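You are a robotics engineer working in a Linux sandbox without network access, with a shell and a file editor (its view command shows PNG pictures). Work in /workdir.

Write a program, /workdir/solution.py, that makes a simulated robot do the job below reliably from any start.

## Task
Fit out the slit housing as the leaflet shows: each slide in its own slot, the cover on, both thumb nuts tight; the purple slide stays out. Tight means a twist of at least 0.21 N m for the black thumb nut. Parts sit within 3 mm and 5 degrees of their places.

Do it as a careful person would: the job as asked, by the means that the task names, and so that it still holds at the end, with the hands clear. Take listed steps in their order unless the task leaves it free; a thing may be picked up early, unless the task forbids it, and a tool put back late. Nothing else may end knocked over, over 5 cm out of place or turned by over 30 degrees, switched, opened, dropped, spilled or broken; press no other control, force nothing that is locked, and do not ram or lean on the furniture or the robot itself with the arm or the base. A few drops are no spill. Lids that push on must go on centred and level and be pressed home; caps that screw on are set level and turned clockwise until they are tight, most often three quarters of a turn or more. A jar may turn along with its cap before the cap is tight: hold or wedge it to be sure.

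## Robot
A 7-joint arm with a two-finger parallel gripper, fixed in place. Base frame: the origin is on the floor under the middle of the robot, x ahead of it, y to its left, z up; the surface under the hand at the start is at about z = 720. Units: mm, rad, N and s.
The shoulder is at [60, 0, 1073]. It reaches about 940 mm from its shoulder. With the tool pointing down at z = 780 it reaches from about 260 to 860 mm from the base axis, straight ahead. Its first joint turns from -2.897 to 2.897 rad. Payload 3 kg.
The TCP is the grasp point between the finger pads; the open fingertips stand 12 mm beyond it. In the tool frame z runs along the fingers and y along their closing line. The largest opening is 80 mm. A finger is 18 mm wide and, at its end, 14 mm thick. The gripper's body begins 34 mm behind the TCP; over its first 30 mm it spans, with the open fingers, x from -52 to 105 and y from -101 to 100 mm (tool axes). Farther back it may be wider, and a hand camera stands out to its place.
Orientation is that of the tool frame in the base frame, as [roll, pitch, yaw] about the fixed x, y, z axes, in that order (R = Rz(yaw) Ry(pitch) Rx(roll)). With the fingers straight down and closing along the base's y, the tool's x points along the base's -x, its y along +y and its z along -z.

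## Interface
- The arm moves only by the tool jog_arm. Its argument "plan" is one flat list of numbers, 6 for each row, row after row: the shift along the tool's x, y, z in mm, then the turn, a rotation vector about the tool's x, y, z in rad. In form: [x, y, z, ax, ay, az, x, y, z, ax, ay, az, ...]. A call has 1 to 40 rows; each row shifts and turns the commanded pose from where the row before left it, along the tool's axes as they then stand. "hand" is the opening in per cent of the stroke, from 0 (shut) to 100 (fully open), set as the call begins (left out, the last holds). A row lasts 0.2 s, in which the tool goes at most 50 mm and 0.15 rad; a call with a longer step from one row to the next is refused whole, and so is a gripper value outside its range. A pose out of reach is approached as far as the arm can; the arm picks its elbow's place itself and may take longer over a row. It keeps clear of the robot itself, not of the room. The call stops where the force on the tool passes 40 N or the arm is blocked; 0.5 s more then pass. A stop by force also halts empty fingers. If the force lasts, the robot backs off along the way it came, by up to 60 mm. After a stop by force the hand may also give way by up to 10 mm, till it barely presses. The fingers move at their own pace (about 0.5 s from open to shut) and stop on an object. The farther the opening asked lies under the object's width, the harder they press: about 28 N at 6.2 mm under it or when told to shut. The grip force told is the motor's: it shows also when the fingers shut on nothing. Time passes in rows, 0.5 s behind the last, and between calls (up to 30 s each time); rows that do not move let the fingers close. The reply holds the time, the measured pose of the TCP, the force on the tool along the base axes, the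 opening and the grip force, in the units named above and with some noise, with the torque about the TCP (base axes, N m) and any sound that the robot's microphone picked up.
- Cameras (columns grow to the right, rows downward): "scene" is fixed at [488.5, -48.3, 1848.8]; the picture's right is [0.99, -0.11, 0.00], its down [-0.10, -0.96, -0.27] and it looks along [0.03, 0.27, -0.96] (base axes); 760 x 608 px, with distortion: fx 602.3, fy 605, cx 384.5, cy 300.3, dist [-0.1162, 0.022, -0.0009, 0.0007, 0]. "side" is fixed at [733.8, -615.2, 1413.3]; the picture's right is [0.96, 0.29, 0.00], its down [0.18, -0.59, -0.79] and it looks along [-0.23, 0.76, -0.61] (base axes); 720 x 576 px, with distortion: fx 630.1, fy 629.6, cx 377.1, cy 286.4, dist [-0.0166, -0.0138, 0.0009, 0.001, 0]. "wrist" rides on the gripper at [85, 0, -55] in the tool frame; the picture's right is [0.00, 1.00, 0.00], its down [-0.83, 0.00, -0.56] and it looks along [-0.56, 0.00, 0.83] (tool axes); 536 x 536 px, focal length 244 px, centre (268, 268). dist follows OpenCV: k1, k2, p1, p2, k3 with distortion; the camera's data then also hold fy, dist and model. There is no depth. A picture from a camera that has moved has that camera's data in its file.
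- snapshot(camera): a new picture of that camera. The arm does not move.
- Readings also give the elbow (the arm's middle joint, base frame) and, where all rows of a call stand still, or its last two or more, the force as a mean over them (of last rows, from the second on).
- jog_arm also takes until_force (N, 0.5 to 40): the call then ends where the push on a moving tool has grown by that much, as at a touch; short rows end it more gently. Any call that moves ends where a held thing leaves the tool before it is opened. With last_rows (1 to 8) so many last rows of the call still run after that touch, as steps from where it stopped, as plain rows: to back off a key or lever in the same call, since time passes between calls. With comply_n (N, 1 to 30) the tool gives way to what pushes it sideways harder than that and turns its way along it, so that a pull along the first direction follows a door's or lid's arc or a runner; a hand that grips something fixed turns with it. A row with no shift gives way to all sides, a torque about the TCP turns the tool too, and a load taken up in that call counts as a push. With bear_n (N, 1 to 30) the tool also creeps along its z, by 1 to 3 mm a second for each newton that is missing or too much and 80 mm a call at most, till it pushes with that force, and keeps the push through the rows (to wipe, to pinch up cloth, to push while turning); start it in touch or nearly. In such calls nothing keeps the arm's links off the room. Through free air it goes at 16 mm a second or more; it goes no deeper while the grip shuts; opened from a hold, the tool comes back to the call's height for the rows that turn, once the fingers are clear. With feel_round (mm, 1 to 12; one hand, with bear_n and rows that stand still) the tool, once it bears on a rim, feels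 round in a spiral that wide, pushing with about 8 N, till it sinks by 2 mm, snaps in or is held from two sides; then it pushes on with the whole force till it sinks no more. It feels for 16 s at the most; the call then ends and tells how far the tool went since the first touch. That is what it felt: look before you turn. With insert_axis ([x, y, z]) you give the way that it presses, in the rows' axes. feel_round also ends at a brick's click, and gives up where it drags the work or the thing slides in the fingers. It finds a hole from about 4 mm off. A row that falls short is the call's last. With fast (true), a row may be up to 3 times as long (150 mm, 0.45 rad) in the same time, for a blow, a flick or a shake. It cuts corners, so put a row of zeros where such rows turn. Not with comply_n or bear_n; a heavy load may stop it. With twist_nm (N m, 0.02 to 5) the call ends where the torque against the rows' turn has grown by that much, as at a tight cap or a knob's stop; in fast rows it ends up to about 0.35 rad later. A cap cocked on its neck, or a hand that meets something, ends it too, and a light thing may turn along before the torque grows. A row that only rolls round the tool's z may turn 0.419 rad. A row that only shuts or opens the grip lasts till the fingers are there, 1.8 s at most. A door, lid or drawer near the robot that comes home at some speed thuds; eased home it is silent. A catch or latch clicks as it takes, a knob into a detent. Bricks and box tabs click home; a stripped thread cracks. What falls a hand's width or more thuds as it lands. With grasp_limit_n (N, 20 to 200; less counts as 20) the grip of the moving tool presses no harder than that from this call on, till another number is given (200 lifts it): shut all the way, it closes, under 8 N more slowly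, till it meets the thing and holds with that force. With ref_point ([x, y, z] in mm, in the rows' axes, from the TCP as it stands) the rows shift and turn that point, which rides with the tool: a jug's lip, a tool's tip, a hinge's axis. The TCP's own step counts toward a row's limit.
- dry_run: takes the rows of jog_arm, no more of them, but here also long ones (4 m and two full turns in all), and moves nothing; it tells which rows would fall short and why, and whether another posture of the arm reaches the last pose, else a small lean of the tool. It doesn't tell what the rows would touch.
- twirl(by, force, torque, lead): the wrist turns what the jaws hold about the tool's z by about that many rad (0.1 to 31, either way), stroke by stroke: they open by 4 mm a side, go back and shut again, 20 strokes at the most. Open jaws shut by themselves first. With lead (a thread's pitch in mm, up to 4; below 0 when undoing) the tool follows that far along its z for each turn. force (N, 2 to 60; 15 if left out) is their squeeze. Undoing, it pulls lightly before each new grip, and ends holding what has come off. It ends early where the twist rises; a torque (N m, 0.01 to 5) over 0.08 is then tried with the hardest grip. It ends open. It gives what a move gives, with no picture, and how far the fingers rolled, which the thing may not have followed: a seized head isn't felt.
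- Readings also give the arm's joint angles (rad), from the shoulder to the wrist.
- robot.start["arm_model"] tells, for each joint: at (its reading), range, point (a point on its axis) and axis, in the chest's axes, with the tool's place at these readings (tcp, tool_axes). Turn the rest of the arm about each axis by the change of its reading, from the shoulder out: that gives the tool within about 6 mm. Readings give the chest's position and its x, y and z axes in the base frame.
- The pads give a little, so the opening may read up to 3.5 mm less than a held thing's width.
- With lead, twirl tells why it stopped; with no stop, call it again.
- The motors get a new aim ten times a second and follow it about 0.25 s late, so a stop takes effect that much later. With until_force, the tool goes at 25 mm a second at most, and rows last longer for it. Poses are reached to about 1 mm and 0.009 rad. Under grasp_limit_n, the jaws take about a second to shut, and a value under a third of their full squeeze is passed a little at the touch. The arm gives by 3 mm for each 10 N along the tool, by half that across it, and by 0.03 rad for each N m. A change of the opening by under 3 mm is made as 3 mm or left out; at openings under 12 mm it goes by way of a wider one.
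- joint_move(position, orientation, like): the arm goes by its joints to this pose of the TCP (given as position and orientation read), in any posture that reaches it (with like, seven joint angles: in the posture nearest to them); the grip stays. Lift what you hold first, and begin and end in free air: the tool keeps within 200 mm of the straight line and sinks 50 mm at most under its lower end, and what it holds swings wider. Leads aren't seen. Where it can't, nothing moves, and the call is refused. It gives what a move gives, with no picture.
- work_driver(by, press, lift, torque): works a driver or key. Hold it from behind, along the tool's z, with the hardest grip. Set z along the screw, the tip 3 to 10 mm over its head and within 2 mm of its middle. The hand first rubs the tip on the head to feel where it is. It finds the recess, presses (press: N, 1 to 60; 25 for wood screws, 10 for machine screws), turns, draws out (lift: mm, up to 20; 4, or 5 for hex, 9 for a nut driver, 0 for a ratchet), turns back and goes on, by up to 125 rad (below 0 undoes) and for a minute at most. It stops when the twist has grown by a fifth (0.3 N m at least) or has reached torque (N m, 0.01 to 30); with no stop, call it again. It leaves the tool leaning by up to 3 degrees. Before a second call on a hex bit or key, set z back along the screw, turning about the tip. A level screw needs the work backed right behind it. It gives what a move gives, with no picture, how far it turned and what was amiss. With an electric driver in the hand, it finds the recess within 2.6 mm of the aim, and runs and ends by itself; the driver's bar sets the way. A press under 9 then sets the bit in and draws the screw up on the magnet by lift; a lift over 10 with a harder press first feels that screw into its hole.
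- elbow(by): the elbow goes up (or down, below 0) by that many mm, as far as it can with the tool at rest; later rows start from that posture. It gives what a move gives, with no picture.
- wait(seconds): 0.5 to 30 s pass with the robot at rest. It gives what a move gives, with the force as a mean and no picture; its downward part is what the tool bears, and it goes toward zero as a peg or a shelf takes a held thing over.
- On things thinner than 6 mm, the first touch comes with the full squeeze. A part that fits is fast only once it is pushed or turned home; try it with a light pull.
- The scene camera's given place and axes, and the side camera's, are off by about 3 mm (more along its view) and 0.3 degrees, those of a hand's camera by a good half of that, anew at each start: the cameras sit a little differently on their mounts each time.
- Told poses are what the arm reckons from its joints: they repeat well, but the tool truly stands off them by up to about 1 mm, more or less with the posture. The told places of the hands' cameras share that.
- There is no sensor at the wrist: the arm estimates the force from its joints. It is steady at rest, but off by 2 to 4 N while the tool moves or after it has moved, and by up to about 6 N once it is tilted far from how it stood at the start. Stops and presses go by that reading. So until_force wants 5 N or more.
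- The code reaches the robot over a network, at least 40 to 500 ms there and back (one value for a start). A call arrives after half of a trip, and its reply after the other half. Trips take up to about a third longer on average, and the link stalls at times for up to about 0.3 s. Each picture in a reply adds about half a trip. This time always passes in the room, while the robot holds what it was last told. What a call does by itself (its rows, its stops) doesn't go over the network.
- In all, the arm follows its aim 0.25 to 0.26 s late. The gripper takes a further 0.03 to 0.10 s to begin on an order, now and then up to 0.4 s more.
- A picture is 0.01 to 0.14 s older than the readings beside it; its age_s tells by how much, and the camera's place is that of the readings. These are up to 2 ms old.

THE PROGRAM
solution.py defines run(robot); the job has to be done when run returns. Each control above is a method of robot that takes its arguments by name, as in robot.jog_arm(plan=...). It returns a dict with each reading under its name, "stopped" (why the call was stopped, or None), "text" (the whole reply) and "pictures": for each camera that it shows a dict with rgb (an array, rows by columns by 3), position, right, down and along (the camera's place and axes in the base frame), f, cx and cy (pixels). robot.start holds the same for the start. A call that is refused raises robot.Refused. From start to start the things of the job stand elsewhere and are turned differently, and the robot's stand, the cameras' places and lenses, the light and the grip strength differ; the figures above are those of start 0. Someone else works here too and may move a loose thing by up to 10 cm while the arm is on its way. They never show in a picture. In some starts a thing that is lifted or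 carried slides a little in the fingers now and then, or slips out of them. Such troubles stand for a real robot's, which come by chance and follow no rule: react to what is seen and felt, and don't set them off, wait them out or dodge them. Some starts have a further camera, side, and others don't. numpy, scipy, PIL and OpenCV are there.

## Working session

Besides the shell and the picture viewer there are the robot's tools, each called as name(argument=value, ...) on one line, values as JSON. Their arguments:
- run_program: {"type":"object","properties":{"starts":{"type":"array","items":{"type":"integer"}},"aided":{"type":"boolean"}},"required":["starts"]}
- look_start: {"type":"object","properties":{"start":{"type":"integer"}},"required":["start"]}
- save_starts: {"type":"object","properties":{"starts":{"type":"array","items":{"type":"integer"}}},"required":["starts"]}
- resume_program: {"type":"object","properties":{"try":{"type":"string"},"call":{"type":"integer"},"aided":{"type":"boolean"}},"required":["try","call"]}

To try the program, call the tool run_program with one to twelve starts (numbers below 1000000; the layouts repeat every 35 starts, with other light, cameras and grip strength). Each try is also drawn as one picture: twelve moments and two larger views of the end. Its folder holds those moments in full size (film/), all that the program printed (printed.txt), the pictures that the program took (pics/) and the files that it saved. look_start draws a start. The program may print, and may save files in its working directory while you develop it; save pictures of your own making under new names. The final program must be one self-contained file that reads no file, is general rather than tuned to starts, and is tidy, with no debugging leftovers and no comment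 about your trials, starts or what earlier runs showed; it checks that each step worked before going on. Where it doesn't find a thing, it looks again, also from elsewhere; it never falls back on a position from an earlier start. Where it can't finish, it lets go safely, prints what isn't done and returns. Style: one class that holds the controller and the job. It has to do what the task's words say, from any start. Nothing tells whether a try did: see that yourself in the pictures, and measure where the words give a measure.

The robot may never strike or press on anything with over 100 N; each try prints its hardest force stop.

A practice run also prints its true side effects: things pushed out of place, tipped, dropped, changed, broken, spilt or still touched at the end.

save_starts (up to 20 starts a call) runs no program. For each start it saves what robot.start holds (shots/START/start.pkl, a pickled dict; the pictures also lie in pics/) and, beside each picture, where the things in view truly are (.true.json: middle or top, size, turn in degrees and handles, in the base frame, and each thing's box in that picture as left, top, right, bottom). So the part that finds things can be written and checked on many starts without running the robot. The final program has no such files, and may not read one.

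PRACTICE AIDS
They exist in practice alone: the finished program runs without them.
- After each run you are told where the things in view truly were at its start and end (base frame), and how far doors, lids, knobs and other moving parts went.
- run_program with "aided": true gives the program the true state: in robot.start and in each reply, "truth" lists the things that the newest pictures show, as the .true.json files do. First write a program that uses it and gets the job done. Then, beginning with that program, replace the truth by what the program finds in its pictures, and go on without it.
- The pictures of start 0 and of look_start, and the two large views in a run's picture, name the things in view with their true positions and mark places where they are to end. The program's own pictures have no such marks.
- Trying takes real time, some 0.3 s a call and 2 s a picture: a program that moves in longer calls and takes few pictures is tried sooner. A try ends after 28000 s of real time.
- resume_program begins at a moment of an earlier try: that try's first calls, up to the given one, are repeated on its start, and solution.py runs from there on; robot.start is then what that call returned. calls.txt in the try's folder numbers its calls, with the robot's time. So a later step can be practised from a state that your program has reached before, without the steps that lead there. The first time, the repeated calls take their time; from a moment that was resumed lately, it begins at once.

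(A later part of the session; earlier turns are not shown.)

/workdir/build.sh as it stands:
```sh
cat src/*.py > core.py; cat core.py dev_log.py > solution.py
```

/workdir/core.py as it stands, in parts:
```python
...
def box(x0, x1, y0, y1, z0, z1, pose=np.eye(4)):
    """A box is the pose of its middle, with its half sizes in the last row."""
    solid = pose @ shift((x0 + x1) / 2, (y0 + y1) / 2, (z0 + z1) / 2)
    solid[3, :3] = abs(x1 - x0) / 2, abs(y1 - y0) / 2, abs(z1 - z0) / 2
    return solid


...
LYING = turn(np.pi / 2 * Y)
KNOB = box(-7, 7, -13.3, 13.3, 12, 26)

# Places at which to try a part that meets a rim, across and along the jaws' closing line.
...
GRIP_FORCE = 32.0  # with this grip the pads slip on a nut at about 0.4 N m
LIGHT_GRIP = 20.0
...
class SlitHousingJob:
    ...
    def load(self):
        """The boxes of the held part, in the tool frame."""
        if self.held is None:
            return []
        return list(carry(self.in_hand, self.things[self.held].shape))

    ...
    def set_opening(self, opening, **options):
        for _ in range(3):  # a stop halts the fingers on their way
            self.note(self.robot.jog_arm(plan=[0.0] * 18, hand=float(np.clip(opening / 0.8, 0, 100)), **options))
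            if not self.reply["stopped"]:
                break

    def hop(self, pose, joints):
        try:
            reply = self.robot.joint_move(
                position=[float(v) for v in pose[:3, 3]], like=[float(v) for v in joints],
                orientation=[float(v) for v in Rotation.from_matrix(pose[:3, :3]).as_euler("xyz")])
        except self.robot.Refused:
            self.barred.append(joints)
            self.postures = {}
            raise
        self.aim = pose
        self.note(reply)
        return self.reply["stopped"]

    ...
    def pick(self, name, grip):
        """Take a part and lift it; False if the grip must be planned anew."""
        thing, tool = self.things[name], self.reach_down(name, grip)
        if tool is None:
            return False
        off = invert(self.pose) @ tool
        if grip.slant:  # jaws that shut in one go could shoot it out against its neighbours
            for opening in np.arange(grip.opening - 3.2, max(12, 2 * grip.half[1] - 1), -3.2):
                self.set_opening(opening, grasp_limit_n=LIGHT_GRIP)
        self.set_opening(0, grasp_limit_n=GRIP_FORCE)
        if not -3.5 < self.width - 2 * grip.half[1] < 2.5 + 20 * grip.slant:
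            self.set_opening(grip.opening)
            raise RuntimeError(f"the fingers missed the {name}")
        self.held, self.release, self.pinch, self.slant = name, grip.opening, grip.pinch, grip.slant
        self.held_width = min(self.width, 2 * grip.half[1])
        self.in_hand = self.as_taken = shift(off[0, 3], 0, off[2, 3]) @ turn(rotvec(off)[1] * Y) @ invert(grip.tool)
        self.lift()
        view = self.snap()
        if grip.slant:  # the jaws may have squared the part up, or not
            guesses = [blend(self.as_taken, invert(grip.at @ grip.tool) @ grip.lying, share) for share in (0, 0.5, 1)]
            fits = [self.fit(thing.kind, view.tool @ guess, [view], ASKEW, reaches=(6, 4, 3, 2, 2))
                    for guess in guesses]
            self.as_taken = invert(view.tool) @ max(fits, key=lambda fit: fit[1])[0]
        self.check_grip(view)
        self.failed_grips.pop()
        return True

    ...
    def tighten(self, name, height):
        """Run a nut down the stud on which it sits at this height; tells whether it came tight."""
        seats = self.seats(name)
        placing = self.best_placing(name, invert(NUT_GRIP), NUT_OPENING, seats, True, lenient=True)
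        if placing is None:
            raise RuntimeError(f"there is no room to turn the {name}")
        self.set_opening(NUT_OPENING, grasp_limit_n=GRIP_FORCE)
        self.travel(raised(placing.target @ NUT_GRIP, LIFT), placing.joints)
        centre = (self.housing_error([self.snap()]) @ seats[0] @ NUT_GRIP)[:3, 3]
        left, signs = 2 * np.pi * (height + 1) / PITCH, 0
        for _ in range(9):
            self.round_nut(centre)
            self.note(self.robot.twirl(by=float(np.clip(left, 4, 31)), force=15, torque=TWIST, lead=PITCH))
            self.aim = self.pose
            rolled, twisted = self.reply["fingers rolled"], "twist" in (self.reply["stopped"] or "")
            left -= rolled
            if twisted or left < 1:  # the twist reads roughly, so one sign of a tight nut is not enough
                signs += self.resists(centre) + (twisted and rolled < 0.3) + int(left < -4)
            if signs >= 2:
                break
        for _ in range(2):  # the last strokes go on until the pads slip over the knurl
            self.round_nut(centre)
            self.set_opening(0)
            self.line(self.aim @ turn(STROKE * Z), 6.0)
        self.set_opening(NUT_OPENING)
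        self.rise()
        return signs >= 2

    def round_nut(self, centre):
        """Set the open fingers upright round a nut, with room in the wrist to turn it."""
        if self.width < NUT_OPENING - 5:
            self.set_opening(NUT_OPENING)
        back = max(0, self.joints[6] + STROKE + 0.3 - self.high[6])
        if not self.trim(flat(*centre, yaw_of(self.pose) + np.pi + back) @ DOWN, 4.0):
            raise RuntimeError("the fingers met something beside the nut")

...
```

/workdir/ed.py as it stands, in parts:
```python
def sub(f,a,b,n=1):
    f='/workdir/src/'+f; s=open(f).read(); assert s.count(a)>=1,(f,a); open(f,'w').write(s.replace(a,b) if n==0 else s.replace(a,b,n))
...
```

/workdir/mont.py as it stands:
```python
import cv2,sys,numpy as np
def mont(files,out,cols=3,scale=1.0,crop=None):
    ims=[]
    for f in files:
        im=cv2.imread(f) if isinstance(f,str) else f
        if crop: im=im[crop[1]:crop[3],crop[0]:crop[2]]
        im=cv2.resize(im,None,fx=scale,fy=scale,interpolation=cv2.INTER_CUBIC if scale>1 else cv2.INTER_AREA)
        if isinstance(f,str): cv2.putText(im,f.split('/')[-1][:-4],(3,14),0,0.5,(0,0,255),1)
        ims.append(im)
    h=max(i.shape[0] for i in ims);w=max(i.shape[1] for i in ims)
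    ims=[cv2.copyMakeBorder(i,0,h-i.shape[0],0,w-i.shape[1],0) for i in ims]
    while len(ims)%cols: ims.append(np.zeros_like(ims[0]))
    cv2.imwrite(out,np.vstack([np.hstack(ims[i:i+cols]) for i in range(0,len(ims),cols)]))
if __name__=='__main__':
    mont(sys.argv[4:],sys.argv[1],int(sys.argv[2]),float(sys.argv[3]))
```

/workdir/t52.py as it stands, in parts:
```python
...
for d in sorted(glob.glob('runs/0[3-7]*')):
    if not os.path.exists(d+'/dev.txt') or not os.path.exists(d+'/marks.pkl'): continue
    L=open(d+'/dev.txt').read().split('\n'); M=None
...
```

resume_program(try="076_start143", call=100)

```text
start 143: the program ran to its end; ended at 167 s after 0 calls; force stops 0; side effects: none; picture: runs/079_start143/film.png
truly, at the start (base frame, mm): yellow attenuator slide middle [352.0, 240.0, 725.0], turned 140.0 degrees; green nickel filter slide middle [151.0, 388.0, 725.0], turned -61.0 degrees; red divergence slit slide middle [265.0, 584.0, 725.0], turned 27.0 degrees; blue beam mask slide middle [310.0, 303.0, 727.0], turned 45.0 degrees; white scatter slit slide middle [239.0, 320.0, 725.0], turned -90.0 degrees; brass foil cassette middle [38.0, 527.0, 749.0], turned 54.0 degrees; brass foil cassette middle [359.0, 585.0, 749.0], turned -147.0 degrees; slotted cover middle [741.0, 107.0, 737.0], turned 56.0 degrees; black thumb nut middle [447.0, 169.0, 733.0], turned 111.0 degrees; black thumb nut middle [391.0, 194.0, 733.0], turned -48.0 degrees; purple pinhole slide middle [180.0, 520.0, 759.0], turned -45.0 degrees; slide block middle [191.0, 509.0, 736.0], turned -45.0 degrees
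truly, at the end (base frame, mm): yellow attenuator slide middle [352.0, 240.0, 725.0], turned 140.0 degrees; green nickel filter slide middle [151.0, 388.0, 725.0], turned -61.0 degrees; red divergence slit slide middle [265.0, 584.0, 725.0], turned 27.0 degrees; blue beam mask slide middle [310.0, 303.0, 727.0], turned 45.0 degrees; white scatter slit slide middle [239.0, 320.0, 725.0], turned -90.0 degrees; brass foil cassette middle [349.0, 351.0, 766.0], turned -45.0 degrees; brass foil cassette middle [463.0, 236.0, 766.0], turned -45.0 degrees; slotted cover middle [741.0, 107.0, 737.0], turned 56.0 degrees; black thumb nut middle [447.0, 169.0, 733.0], turned 111.0 degrees; black thumb nut middle [391.0, 194.0, 733.0], turned -48.0 degrees; leaflet middle [560.0, 389.0, 853.0], turned -47.0 degrees; cover rest middle [741.0, 107.0, 727.0], turned -34.0 degrees; slide block middle [191.0, 509.0, 736.0], turned -45.0 degrees; purple pinhole slide middle [180.0, 520.0, 759.0], turned -45.0 degrees
clock: 166.8
position: [464.1, 235.3, 809.8]
orientation: [-3.141, 0.007, -2.362]
ft_force: [1.9, 1.1, 0.3]
wrist_torque: [-0.17, 0.25, 0.07]
width: 0.0
gripper_force: 20.4
joint angles: [0.56, 0.3, - 1: the held thing left the tool; the commanded pose is now the measured one
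```

resume_program(try="076_start143", call=575)

```text
start 143: the program ran to its end; ended at 907 s after 0 calls; force stops 0; side effects: none; picture: runs/080_start143/film.png
truly, at the start (base frame, mm): yellow attenuator slide middle [352.0, 240.0, 725.0], turned 140.0 degrees; green nickel filter slide middle [151.0, 388.0, 725.0], turned -61.0 degrees; red divergence slit slide middle [265.0, 584.0, 725.0], turned 27.0 degrees; blue beam mask slide middle [310.0, 303.0, 727.0], turned 45.0 degrees; white scatter slit slide middle [239.0, 320.0, 725.0], turned -90.0 degrees; brass foil cassette middle [38.0, 527.0, 749.0], turned 54.0 degrees; brass foil cassette middle [359.0, 585.0, 749.0], turned -147.0 degrees; slotted cover middle [741.0, 107.0, 737.0], turned 56.0 degrees; black thumb nut middle [447.0, 169.0, 733.0], turned 111.0 degrees; black thumb nut middle [391.0, 194.0, 733.0], turned -48.0 degrees; purple pinhole slide middle [180.0, 520.0, 759.0], turned -45.0 degrees; slide block middle [191.0, 509.0, 736.0], turned -45.0 degrees
truly, at the end (base frame, mm): yellow attenuator slide middle [361.0, 339.0, 790.0], turned 135.0 degrees; green nickel filter slide middle [187.0, 352.0, 725.0], turned 149.0 degrees; red divergence slit slide middle [407.0, 293.0, 766.0], turned 135.0 degrees; blue beam mask slide middle [333.0, 363.0, 817.0], turned 135.0 degrees; white scatter slit slide middle [440.0, 259.0, 766.0], turned 135.0 degrees; brass foil cassette middle [349.0, 351.0, 766.0], turned -45.0 degrees; brass foil cassette middle [372.0, 180.0, 731.0], turned 175.0 degrees; slotted cover middle [407.0, 293.0, 790.0], turned -45.0 degrees; black thumb nut middle [453.0, 165.0, 733.0], turned 112.0 degrees; black thumb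 nut middle [333.0, 200.0, 733.0], turned 77.0 degrees; leaflet middle [560.0, 389.0, 853.0], turned -47.0 degrees; cover rest middle [741.0, 107.0, 727.0], turned -34.0 degrees; slide block middle [191.0, 509.0, 736.0], turned -45.0 degrees; purple pinhole slide middle [180.0, 520.0, 759.0], turned -45.0 degrees
taken
```

```bash
cd /workdir; cat > solution.py <<'E'
def run(robot):
    t = robot.start["text"]
    print(t[:200], t[420:])
    robot.snapshot(camera="wrist")
E
```

```text
(no output)
```

resume_program(try="076_start143", call=587)

```text
start 143: the program ran to its end; ended at 924 s after 1 calls; force stops 0; side effects: none; picture: runs/081_start143/film.png
truly, at the start (base frame, mm): yellow attenuator slide middle [352.0, 240.0, 725.0], turned 140.0 degrees; green nickel filter slide middle [151.0, 388.0, 725.0], turned -61.0 degrees; red divergence slit slide middle [265.0, 584.0, 725.0], turned 27.0 degrees; blue beam mask slide middle [310.0, 303.0, 727.0], turned 45.0 degrees; white scatter slit slide middle [239.0, 320.0, 725.0], turned -90.0 degrees; brass foil cassette middle [38.0, 527.0, 749.0], turned 54.0 degrees; brass foil cassette middle [359.0, 585.0, 749.0], turned -147.0 degrees; slotted cover middle [741.0, 107.0, 737.0], turned 56.0 degrees; black thumb nut middle [447.0, 169.0, 733.0], turned 111.0 degrees; black thumb nut middle [391.0, 194.0, 733.0], turned -48.0 degrees; purple pinhole slide middle [180.0, 520.0, 759.0], turned -45.0 degrees; slide block middle [191.0, 509.0, 736.0], turned -45.0 degrees
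truly, at the end (base frame, mm): yellow attenuator slide middle [361.0, 339.0, 790.0], turned 135.0 degrees; green nickel filter slide middle [187.0, 352.0, 725.0], turned 149.0 degrees; red divergence slit slide middle [407.0, 293.0, 766.0], turned 135.0 degrees; blue beam mask slide middle [333.0, 363.0, 817.0], turned 135.0 degrees; white scatter slit slide middle [440.0, 259.0, 766.0], turned 135.0 degrees; brass foil cassette middle [349.0, 351.0, 766.0], turned -45.0 degrees; brass foil cassette middle [372.0, 180.0, 731.0], turned 175.0 degrees; slotted cover middle [407.0, 293.0, 790.0], turned -45.0 degrees; black thumb nut middle [453.0, 165.0, 733.0], turned 112.0 degrees; black thumb nut middle [333.0, 200.0, 733.0], turned 77.0 degrees; leaflet middle [560.0, 389.0, 853.0], turned -47.0 degrees; cover rest middle [741.0, 107.0, 727.0], turned -34.0 degrees; slide block middle [191.0, 509.0, 736.0], turned -45.0 degrees; purple pinhole slide middle [180.0, 520.0, 759.0], turned -45.0 degrees
clock: 924.0
position: [391.8, 194.9, 754.2]
orientation: [3.138, 0.005, -2.365]
ft_force: [2.0, 0.8, 0.2]
mean force: [1.9, 0.55, 0.3]
wrist_torque: [-0.09, 0.27, 0.22]
width: 0.0
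gripper_force: 18.8 [0.0, 1.0, 0.0], [0.0, 0.0, 1.0]]
```

```bash
cd /workdir; grep -n -B6 -A4 "passed its limit" runs/072_start127/dev.txt | cut -c1-200; echo; grep -H "passed its limit" runs/0[5-7]*/dev.txt | sed 's/runs\///;s/\/dev.txt//;s/the force on the tool passed its limit//' | cut -c1-110; sh build.sh
```

```text
137-[397]   grip 0.56/0.70 (-0.3,-0.0,-0.5|-0.2,-0.0,0.1) 
138-[397]   caught True (-0.6,0.1,9.6|0.1,-0.1,-0.1)
139-[408]   housing 0.54/0.54 (0.4,-0.7,-0.4|-0.0,-0.0,0.1)
140-[408]  SITS cove 0.74/0.74 0.7
141-[408] PICK fnut (48.8,-68.0,19.2) w27 o41 lean0 cost0.3 slant0
142-[412]  confirm fnut 0.71/0.72 moved 1.5 [-1.5  0.2  0. ]
143:[419]   stop pick pick r 1: the force on the tool passed its limit at 40 N (the rea 740.5 0.18
144-[429]   lifted 0.3 27.1
145-[430]   grip 0.46/0.76 (0.1,0.1,0.3|-0.1,0.0,-0.0) 
146-[430] INSERT fnut lean0 cam-0.0 h0 cost0.0
147-[433]   housing 0.46/0.46 (0.0,-0.6,-0.1|0.0,0.0,-0.0)

057_start57:[470]   stop feel insert r 10:  at 97 N (the re 800.6 0.02
072_start117:[85]   stop pick pick r 1:  at 54 N (the rea 766.7 0.04
072_start127:[419]   stop pick pick r 1:  at 40 N (the rea 740.5 0.18
075_start128:[454]   twirl 31.0 0.0 0 801.4 27.0  at 40 N (the readings are from after the stop); the commande
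075_start128:[536]   stop feel insert r 9:  at 40 N (the rea 803.5 0.07
```

run_program(starts=[143])

```text
start 143: the program ran to its end; ended at 1554 s after 728 calls; force stops 0; side effects: none; picture: runs/082_start143/film.png
truly, at the start (base frame, mm): yellow attenuator slide middle [352.0, 240.0, 725.0], turned 140.0 degrees; green nickel filter slide middle [151.0, 388.0, 725.0], turned -61.0 degrees; red divergence slit slide middle [265.0, 584.0, 725.0], turned 27.0 degrees; blue beam mask slide middle [310.0, 303.0, 727.0], turned 45.0 degrees; white scatter slit slide middle [239.0, 320.0, 725.0], turned -90.0 degrees; brass foil cassette middle [38.0, 527.0, 749.0], turned 54.0 degrees; brass foil cassette middle [359.0, 585.0, 749.0], turned -147.0 degrees; slotted cover middle [741.0, 107.0, 737.0], turned 56.0 degrees; black thumb nut middle [447.0, 169.0, 733.0], turned 111.0 degrees; black thumb nut middle [391.0, 194.0, 733.0], turned -48.0 degrees; purple pinhole slide middle [180.0, 520.0, 759.0], turned -45.0 degrees; slide block middle [191.0, 509.0, 736.0], turned -45.0 degrees
truly, at the end (base frame, mm): yellow attenuator slide middle [373.0, 328.0, 766.0], turned 135.0 degrees; green nickel filter slide middle [389.0, 310.0, 766.0], turned 135.0 degrees; red divergence slit slide middle [406.0, 293.0, 766.0], turned 135.0 degrees; blue beam mask slide middle [423.0, 276.0, 766.0], turned 135.0 degrees; white scatter slit slide middle [441.0, 259.0, 766.0], turned 135.0 degrees; brass foil cassette middle [349.0, 350.0, 766.0], turned -45.0 degrees; brass foil cassette middle [464.0, 236.0, 766.0], turned 135.0 degrees; slotted cover middle [407.0, 294.0, 773.0], turned -45.0 degrees; black thumb nut middle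 [497.0, 203.0, 789.0], turned -76.0 degrees; black thumb nut middle [316.0, 384.0, 789.0], turned -13.0 degrees; leaflet middle [560.0, 389.0, 853.0], turned -47.0 degrees; purple pinhole slide middle [179.0, 520.0, 759.0], turned -46.0 degrees; slide block middle [190.0, 508.0, 736.0], turned -46.0 degrees
Setback: the second cassette slipped out of the fingers.
Setback: the second nut slipped out of the fingers.
The slit housing is fitted out.
```

```bash
cd /workdir; grep -A7 "PICK .nut" runs/082_start143/dev.txt | cut -c1-200; grep -H -A3 "PICK .nut" runs/0[4-7]*/dev.txt | grep -B2 "stop " | cut -c6-150
```

```text
[485] PICK fnut (59.4,-80.9,20.7) w27 o41 lean0 cost0.7 slant0
[489]  confirm fnut 0.69/0.69 moved 0.8 [0.1 0.8 0. ]
[508]   lifted 29.4 27.9
[509]   grip 0.49/0.85 (-0.5,0.2,-0.7|-0.0,-0.0,0.0) 
[509] INSERT fnut lean0 cam-0.0 h0 cost0.0
[512]   housing 0.44/0.44 (0.0,0.1,0.0|-0.0,0.0,-0.0)
[512]   grip 0.50/0.86 (0.3,0.0,0.2|0.0,0.0,0.0) 
[518]   stop feel insert r 9: touch 804.9 0.02
--
[591] PICK snut (116.3,-65.0,20.0) w27 o41 lean0 cost0.5 slant0
[595]  confirm snut 0.72/0.72 moved 0.8 [0.1 0.8 0. ]
[603]   stop feel lift r 8: the held thing left the tool 774.7 0.12
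[603] SETBACK the second nut slipped out of the fingers
[615]  find snut 0.83 (115.3,-59.4,-0.0) t0
[615]  looked round (115.5,-58.6,51.5)
[615] PICK snut (115.3,-63.4,18.5) w27 o41 lean0 cost0.5 slant0
[624]  confirm snut 0.68/0.68 moved 1.0 [ 0.4 -1.   0. ]
[639]   lifted 29.0 27.2
[640]   grip 0.41/0.70 (0.0,0.2,-0.2|-0.1,-0.0,0.0) 
[640] INSERT snut lean0 cam-0.0 h0 cost0.0
[647]   housing 0.63/0.63 (0.0,0.5,0.1|-0.0,0.0,-0.0)
[647]   grip 0.47/0.83 (0.0,0.2,-0.0|-0.0,0.0,0.0) 
[653]   stop feel insert r 9: touch 801.7 0.2
040_start40/dev.txt:[613] PICK snut (49.6,-76.1,20.8) w27 o41 lean0 cost0.3 slant0
040_start40/dev.txt-[617]  confirm snut 0.71/0.71 moved 0.2 [ 0.2 -0.1 -0. ]
040_start40/dev.txt-[625]   stop feel lift r 5: the held thing left the tool 760.7 0.15

041_start59/dev.txt:[586] PICK snut (173.5,-56.8,20.7) w27 o41 lean0 cost0.3 slant0
041_start59/dev.txt-[590]  confirm snut 0.69/0.69 moved 0.6 [ 0.3  0.5 -0. ]
041_start59/dev.txt-[599]   stop feel lift r 6: the held thing left the tool 802.4 -0.13

057_start76/dev.txt:[347] PICK fnut (-17.2,-64.3,19.3) w27 o41 lean0 cost0.5 slant0
057_start76/dev.txt-[354]  confirm fnut 0.71/0.71 moved 1.3 [0.8 1.  0. ]
057_start76/dev.txt-[362]   stop feel lift r 7: the held thing left the tool 772.7 0.01

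057_start76/dev.txt-[380]  confirm fnut 0.68/0.68 moved 0.9 [-0.5 -0.7 -0. ]
057_start76/dev.txt-[391] SETBACK the first nut slipped out of the fingers
057_start76/dev.txt-[392]   stop feel rise r 1: the held thing left the tool 769.2 -0.08

057_start76/dev.txt:[406] PICK fnut (1.4,-76.5,26.8) w27 o41 lean15 cost1.2 slant0
057_start76/dev.txt-[413]  confirm fnut 0.75/0.75 moved 0.2 [-0.2 -0.1 -0. ]
057_start76/dev.txt-[421]   stop feel lift r 3: the held thing left the tool 759.9 0.07

057_start76/dev.txt:[457] PICK fnut (1.3,-75.5,26.1) w27 o41 lean16 cost1.1 slant0
057_start76/dev.txt-[463]  confirm fnut 0.72/0.72 moved 0.6 [-0.5  0.3 -0. ]
057_start76/dev.txt-[481]   stop feel lift r 1: the held thing left the tool 829.9 0.02

061_start95/dev.txt:[572] PICK fnut (-65.8,-77.3,20.7) w27 o41 lean0 cost0.3 slant0
061_start95/dev.txt-[576]  confirm fnut 0.71/0.71 moved 0.3 [ 0.1  0.3 -0. ]
061_start95/dev.txt-[586]   stop feel lift r 2: the held thing left the tool 770.9 0.06

061_start96/dev.txt:[443] PICK fnut (-70.9,63.2,19.3) w27 o41 lean0 cost0.4 slant0
061_start96/dev.txt-[447]  confirm fnut 0.67/0.67 moved 0.7 [-0.6  0.5  0. ]
061_start96/dev.txt-[455]   stop feel lift r 8: the held thing left the tool 776.0 0.0

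072_start127/dev.txt:[408] PICK fnut (48.8,-68.0,19.2) w27 o41 lean0 cost0.3 slant0
072_start127/dev.txt-[412]  confirm fnut 0.71/0.72 moved 1.5 [-1.5  0.2  0. ]
072_start127/dev.txt-[419]   stop pick pick r 1: the force on the tool passed its limit at 40 N (the rea 740.5 0.18

075_start129/dev.txt:[498] PICK fnut (35.3,-70.9,19.2) w27 o41 lean0 cost0.3 slant0
075_start129/dev.txt-[502]  confirm fnut 0.68/0.68 moved 0.6 [-0.2 -0.5 -0. ]
075_start129/dev.txt-[510]   stop feel lift r 7: the held thing left the tool 768.4 -0.2
```

```bash
cd /workdir; export OMP_NUM_THREADS=1; P=runs/076_start143/pics; python3 - <<'E'
import glob,json
L=[l.split() for l in open('runs/076_start143/calls.txt')]
S=[int(l[0]) for l in L if l[3]=='snapshot']
F=sorted(glob.glob('runs/076_start143/pics/*.png'),key=lambda f:int(f.split('/')[-1].split('_')[0]))
F=[f for f in F if '/000_' not in f]
print(len(S),len(F))
from mont import mont
fs=[f for s,f in zip(S,F) if s in (575,579,600)]
for f in fs: d=json.load(open(f[:-3]+'json')); print(f,d['position'],d['along'],d['right'])
mont(fs,'v/m.png',3,0.8)
E
```

```text
109 109
runs/076_start143/pics/628_wrist.png [379.9, 158.0, 918.6] [0.3989, 0.3988, -0.8258] [-0.7062, 0.708, 0.0009]
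runs/076_start143/pics/632_wrist.png [331.4, 133.4, 866.6] [0.4027, 0.3951, -0.8256] [-0.6994, 0.7147, 0.0008]
runs/076_start143/pics/654_wrist.png [394.3, 197.6, 898.5] [0.4025, 0.3949, -0.8258] [-0.6997, 0.7144, 0.0007]
```

View /workdir/v/m.png

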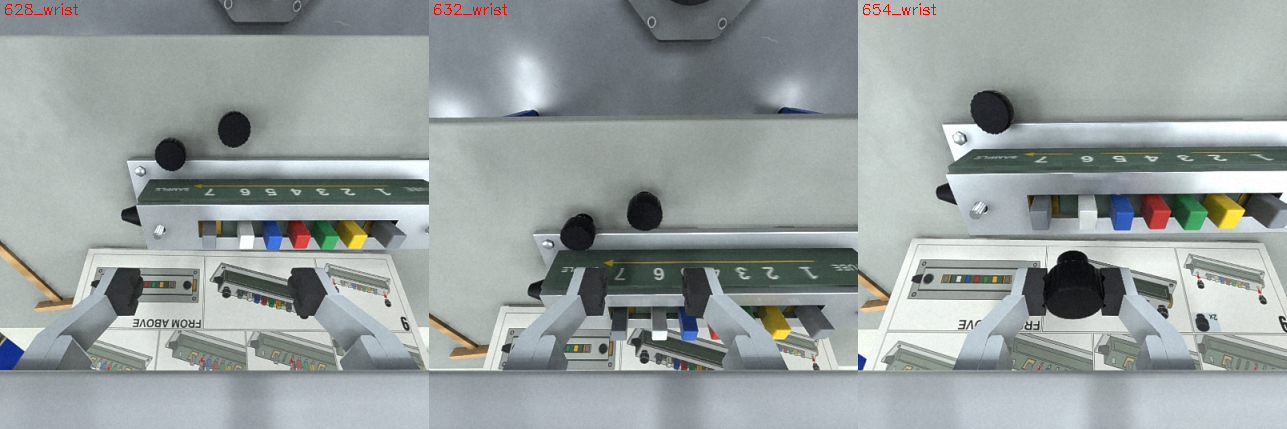

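```bash
cd /workdir; sed -n 412,422p runs/072_start127/calls.txt; cat > solution.py <<'E'
def run(robot):
    def show(r): print(r["clock"], r["position"], r["ft_force"], r["wrist_torque"], r["width"], r["gripper_force"], r["stopped"])
    show(robot.start)
    for k in range(3):
        show(robot.jog_arm(plan=[0.0]*18, hand=0, grasp_limit_n=32))
        show(robot.jog_arm(plan=[0.0]*18, hand=51))
    for k in range(6):
        show(robot.jog_arm(plan=[0,0,0.8,0,0,0], until_force=7))
E
```

```text
412 618.2 s snapshot
413 619.1 s jog_arm
414 622.1 s jog_arm
415 622.9 s jog_arm
416 623.7 s jog_arm
417 624.5 s jog_arm
418 626.7 s jog_arm
419 627.5 s jog_arm
420 629.8 s jog_arm
421 631.3 s jog_arm
422 633.5 s jog_arm
```

resume_program(try="072_start127", call=418)

```text
start 127: the program ran to its end; ended at 640 s after 12 calls; force stops 1, the hardest at 40 N; side effects: none; picture: runs/083_start127/film.png
truly, at the start (base frame, mm): yellow attenuator slide middle [482.0, 46.0, 727.0], turned 0.0 degrees; green nickel filter slide middle [607.0, 31.0, 728.0], turned -174.0 degrees; red divergence slit slide middle [647.0, 324.0, 725.0], turned -67.0 degrees; blue beam mask slide middle [443.0, 6.0, 725.0], turned 152.0 degrees; white scatter slit slide middle [463.0, 245.0, 725.0], turned 64.0 degrees; brass foil cassette middle [678.0, 160.0, 749.0], turned 166.0 degrees; brass foil cassette middle [457.0, 136.0, 749.0], turned -34.0 degrees; slotted cover middle [605.0, -439.0, 737.0], turned 15.0 degrees; black thumb nut middle [479.0, -129.0, 733.0], turned 74.0 degrees; black thumb nut middle [434.0, -236.0, 733.0], turned 35.0 degrees; purple pinhole slide middle [545.0, 241.0, 759.0], turned -90.0 degrees; slide block middle [545.0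, 225.0, 736.0], turned -90.0 degrees
truly, at the end (base frame, mm): yellow attenuator slide middle [544.0, -32.0, 766.0], turned 90.0 degrees; green nickel filter slide middle [546.0, -56.0, 766.0], turned 90.0 degrees; red divergence slit slide middle [545.0, -80.0, 766.0], turned 90.0 degrees; blue beam mask slide middle [545.0, -104.0, 766.0], turned 90.0 degrees; white scatter slit slide middle [545.0, -128.0, 766.0], turned 90.0 degrees; brass foil cassette middle [546.0, 1.0, 766.0], turned -90.0 degrees; brass foil cassette middle [546.0, -161.0, 766.0], turned -90.0 degrees; slotted cover middle [545.0, -79.0, 773.0], turned 90.0 degrees; black thumb nut middle [479.0, -128.0, 733.0], turned 75.0 degrees; black thumb nut middle [434.0, -236.0, 733.0], turned 35.0 degrees; leaflet middle [739.0, -110.0, 853.0], turned -90.0 degrees; cover rest middle [605.0, -440.0, 727.0], turned -75.0 degrees; slide block middle [545.0, 225.0, 736.0], turned -90.0 degrees; purple pinhole slide middle [545.0, 241.0, 759.0], turned -90.0 degrees
626.7 [474.9, -128.8, 740.3] [-0.5, -0.5, 2.0] [0.14, -0.07, 0.27] 40.7 0.1 None
627.5 [474.8, -128.8, 740.4] [-0.2, -0.9, 2.9] [0.11, 0.02, 0.18] 26.6 31.6 stopped in row 1: the force on the tool passed its limit at 40 N (the readings are from after the stop); the commanded pose is now the measured one
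628.9 [474.8, -128.8, 740.4] [0.1, -0.9, 1.7] [0.12, 0.01, 0.18] 40.7 0.1 None
630.3 [474.8, -128.8, 740.3] [0.0, -0.8, 1.7] [0.11, 0.0, 0.18] 27.0 32.0 None
631.9 [474.8, -128.8, 740.3] [0.0, -0.9, 1.7] [0.12, 0.01, 0.18] 41.0 0.0 None
633.2 [474.8, -128.8, 740.3] [0.0, -0.9, 1.7] [0.12, 0.01, 0.18] 27.0 31.7 None
634.6 [474.8, -128.8, 740.3] [0.0, -0.9, 1.8] [0.12, 0.01, 0.18] 41.0 0.0 None
635.4 [474.8, -128.8, 740.3] [0.0, -0.9, 1.8] [0.12, 0.01, 0.18] 41.0 0.1 None
636.2 [474.8, -129.1, 739.3] [0.0, -0.5, 1.7] [0.05, -0.07, 0.24] 41.0 0.2 None
637.0 [474.7, -129.0, 738.1] [0.5, -0.9, 1.7] [0.07, 0.02, 0.28] 41.0 0.0 None
637.8 [474.9, -129.1, 737.3] [0.2, -0.7, 2.1] [0.11, -0.08, 0.29] 41.0 0.0 None
638.8 [474.8, -129.0, 736.3] [-0.8, -0.7, 2.0] [-0.02, -0.16, 0.26] 41.0 0.1 None
639.6 [474.8, -129.0, 736.3] [-0.9, -0.8, 2.1] [-0.01, -0.16, 0.27] 41.0 0.0 None
```

```bash
cd /workdir; cat > solution.py <<'E'
def run(robot):
    def show(r): print(r["clock"], r["position"], r["ft_force"], r["width"], r["gripper_force"], r["stopped"])
    show(robot.jog_arm(plan=[0.0]*18, hand=0, grasp_limit_n=20))
    show(robot.jog_arm(plan=[0.0]*18, hand=0, grasp_limit_n=32))
E
```

```text
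(no output)
```

resume_program(try="072_start127", call=418)

```text
start 127: the program ran to its end; ended at 630 s after 2 calls; force stops 0; side effects: op nut0 is still touched; picture: runs/084_start127/film.png
truly, at the start (base frame, mm): yellow attenuator slide middle [482.0, 46.0, 727.0], turned 0.0 degrees; green nickel filter slide middle [607.0, 31.0, 728.0], turned -174.0 degrees; red divergence slit slide middle [647.0, 324.0, 725.0], turned -67.0 degrees; blue beam mask slide middle [443.0, 6.0, 725.0], turned 152.0 degrees; white scatter slit slide middle [463.0, 245.0, 725.0], turned 64.0 degrees; brass foil cassette middle [678.0, 160.0, 749.0], turned 166.0 degrees; brass foil cassette middle [457.0, 136.0, 749.0], turned -34.0 degrees; slotted cover middle [605.0, -439.0, 737.0], turned 15.0 degrees; black thumb nut middle [479.0, -129.0, 733.0], turned 74.0 degrees; black thumb nut middle [434.0, -236.0, 733.0], turned 35.0 degrees; purple pinhole slide middle [545.0, 241.0, 759.0], turned -90.0 degrees; slide block middle [545.0, 225.0, 736.0], turned -90.0 degrees
truly, at the end (base frame, mm): yellow attenuator slide middle [544.0, -32.0, 766.0], turned 90.0 degrees; green nickel filter slide middle [546.0, -56.0, 766.0], turned 90.0 degrees; brass foil cassette middle [546.0, 1.0, 766.0], turned -90.0 degrees; brass foil cassette middle [546.0, -161.0, 766.0], turned -90.0 degrees; slotted cover middle [545.0, -79.0, 773.0], turned 90.0 degrees; black thumb nut middle [479.0, -128.0, 733.0], turned 74.0 degrees; black thumb nut middle [434.0, -236.0, 733.0], turned 35.0 degrees; leaflet middle [739.0, -110.0, 853.0], turned -90.0 degrees; cover rest middle [605.0, -440.0, 727.0], turned -75.0 degrees; slide block middle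 [545.0, 225.0, 736.0], turned -90.0 degrees; purple pinhole slide middle [545.0, 241.0, 759.0], turned -90.0 degrees
628.3 [474.9, -128.8, 740.3] [-0.3, -0.4, 2.1] 27.1 18.8 None
629.5 [474.9, -128.8, 740.3] [-0.4, -0.5, 2.0] 27.1 31.6 None
```

```bash
cd /workdir; cat > solution.py <<'E'
def run(robot):
    def show(r): print(r["clock"], r["position"], r["ft_force"], r["width"], r["gripper_force"], r["stopped"])
    show(robot.jog_arm(plan=[0.0]*18, hand=29/0.8, grasp_limit_n=20))
    show(robot.jog_arm(plan=[0.0]*18, hand=25.8/0.8, grasp_limit_n=20))
    show(robot.jog_arm(plan=[0.0]*18, hand=0, grasp_limit_n=32))
E
```

```text
(no output)
```

resume_program(try="072_start127", call=418)

```text
start 127: the program ran to its end; ended at 631 s after 3 calls; force stops 0; side effects: op nut0 is still touched; picture: runs/085_start127/film.png
truly, at the start (base frame, mm): yellow attenuator slide middle [482.0, 46.0, 727.0], turned 0.0 degrees; green nickel filter slide middle [607.0, 31.0, 728.0], turned -174.0 degrees; red divergence slit slide middle [647.0, 324.0, 725.0], turned -67.0 degrees; blue beam mask slide middle [443.0, 6.0, 725.0], turned 152.0 degrees; white scatter slit slide middle [463.0, 245.0, 725.0], turned 64.0 degrees; brass foil cassette middle [678.0, 160.0, 749.0], turned 166.0 degrees; brass foil cassette middle [457.0, 136.0, 749.0], turned -34.0 degrees; slotted cover middle [605.0, -439.0, 737.0], turned 15.0 degrees; black thumb nut middle [479.0, -129.0, 733.0], turned 74.0 degrees; black thumb nut middle [434.0, -236.0, 733.0], turned 35.0 degrees; purple pinhole slide middle [545.0, 241.0, 759.0], turned -90.0 degrees; slide block middle [545.0, 225.0, 736.0], turned -90.0 degrees
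truly, at the end (base frame, mm): yellow attenuator slide middle [544.0, -32.0, 766.0], turned 90.0 degrees; green nickel filter slide middle [546.0, -56.0, 766.0], turned 90.0 degrees; brass foil cassette middle [546.0, 1.0, 766.0], turned -90.0 degrees; brass foil cassette middle [546.0, -161.0, 766.0], turned -90.0 degrees; slotted cover middle [545.0, -79.0, 773.0], turned 90.0 degrees; black thumb nut middle [479.0, -128.0, 733.0], turned 74.0 degrees; black thumb nut middle [434.0, -236.0, 733.0], turned 35.0 degrees; leaflet middle [739.0, -110.0, 853.0], turned -90.0 degrees; cover rest middle [605.0, -440.0, 727.0], turned -75.0 degrees; slide block middle [545.0, 225.0, 736.0], turned -90.0 degrees; purple pinhole slide middle [545.0, 241.0, 759.0], turned -90.0 degrees
628.1 [474.9, -128.8, 740.3] [-0.4, -0.7, 2.0] 29.0 0.1 None
629.3 [474.9, -128.8, 740.3] [-0.7, -0.6, 1.9] 27.1 18.7 None
630.5 [474.9, -128.8, 740.3] [-0.7, -0.6, 1.9] 27.1 32.0 None
```

```bash
cd /workdir; cat > e.py <<'E'
from ed import *
sub('20_arm.py','''    def hop(self, pose, joints):
''','''    def close_on(self, width):
        """Grip something of this width; jaws that met it at full speed would jolt the arm."""
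        if 12 < width + 2 < self.width - 3:
            self.set_opening(width + 2, grasp_limit_n=LIGHT_GRIP)
        for force in (LIGHT_GRIP, GRIP_FORCE):
            self.set_opening(0, grasp_limit_n=force)

    def hop(self, pose, joints):
''')
sub('60_hand.py','''        self.set_opening(0, grasp_limit_n=GRIP_FORCE)
        if not -3.5''','''        self.close_on(2 * grip.half[1])
        if not -3.5''')
sub('60_hand.py','''            self.round_nut(centre)
            self.set_opening(0)
''','''            self.round_nut(centre)
            self.close_on(NUT_WIDTH)
''')
sub('60_hand.py','''        self.set_opening(0)
        return self.width > 20''','''        self.close_on(NUT_WIDTH)
        return self.width > 20''')
sub('10_models.py','''KNOB = box(-7, 7, -13.3, 13.3, 12, 26)
''','''NUT_WIDTH = 26.6
KNOB = box(-7, 7, -NUT_WIDTH / 2, NUT_WIDTH / 2, 12, 26)
''')
E
python3 e.py; sh build.sh; cp core.py solution.py; diff <(cat src_076/*.py) solution.py; awk 'length>120' solution.py | wc -l
```

```text
291c291,292
< KNOB = box(-7, 7, -13.3, 13.3, 12, 26)
---
> NUT_WIDTH = 26.6
> KNOB = box(-7, 7, -NUT_WIDTH / 2, NUT_WIDTH / 2, 12, 26)
614a616,622
>     def close_on(self, width):
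>         """Grip something of this width; jaws that met it at full speed would jolt the arm."""
>         if 12 < width + 2 < self.width - 3:
>             self.set_opening(width + 2, grasp_limit_n=LIGHT_GRIP)
>         for force in (LIGHT_GRIP, GRIP_FORCE):
>             self.set_opening(0, grasp_limit_n=force)
> 
1573c1581
<         self.set_opening(0, grasp_limit_n=GRIP_FORCE)
---
>         self.close_on(2 * grip.half[1])
1746c1754
<             self.set_opening(0)
---
>             self.close_on(NUT_WIDTH)
1764c1772
<         self.set_opening(0)
---
>         self.close_on(NUT_WIDTH)
0
```

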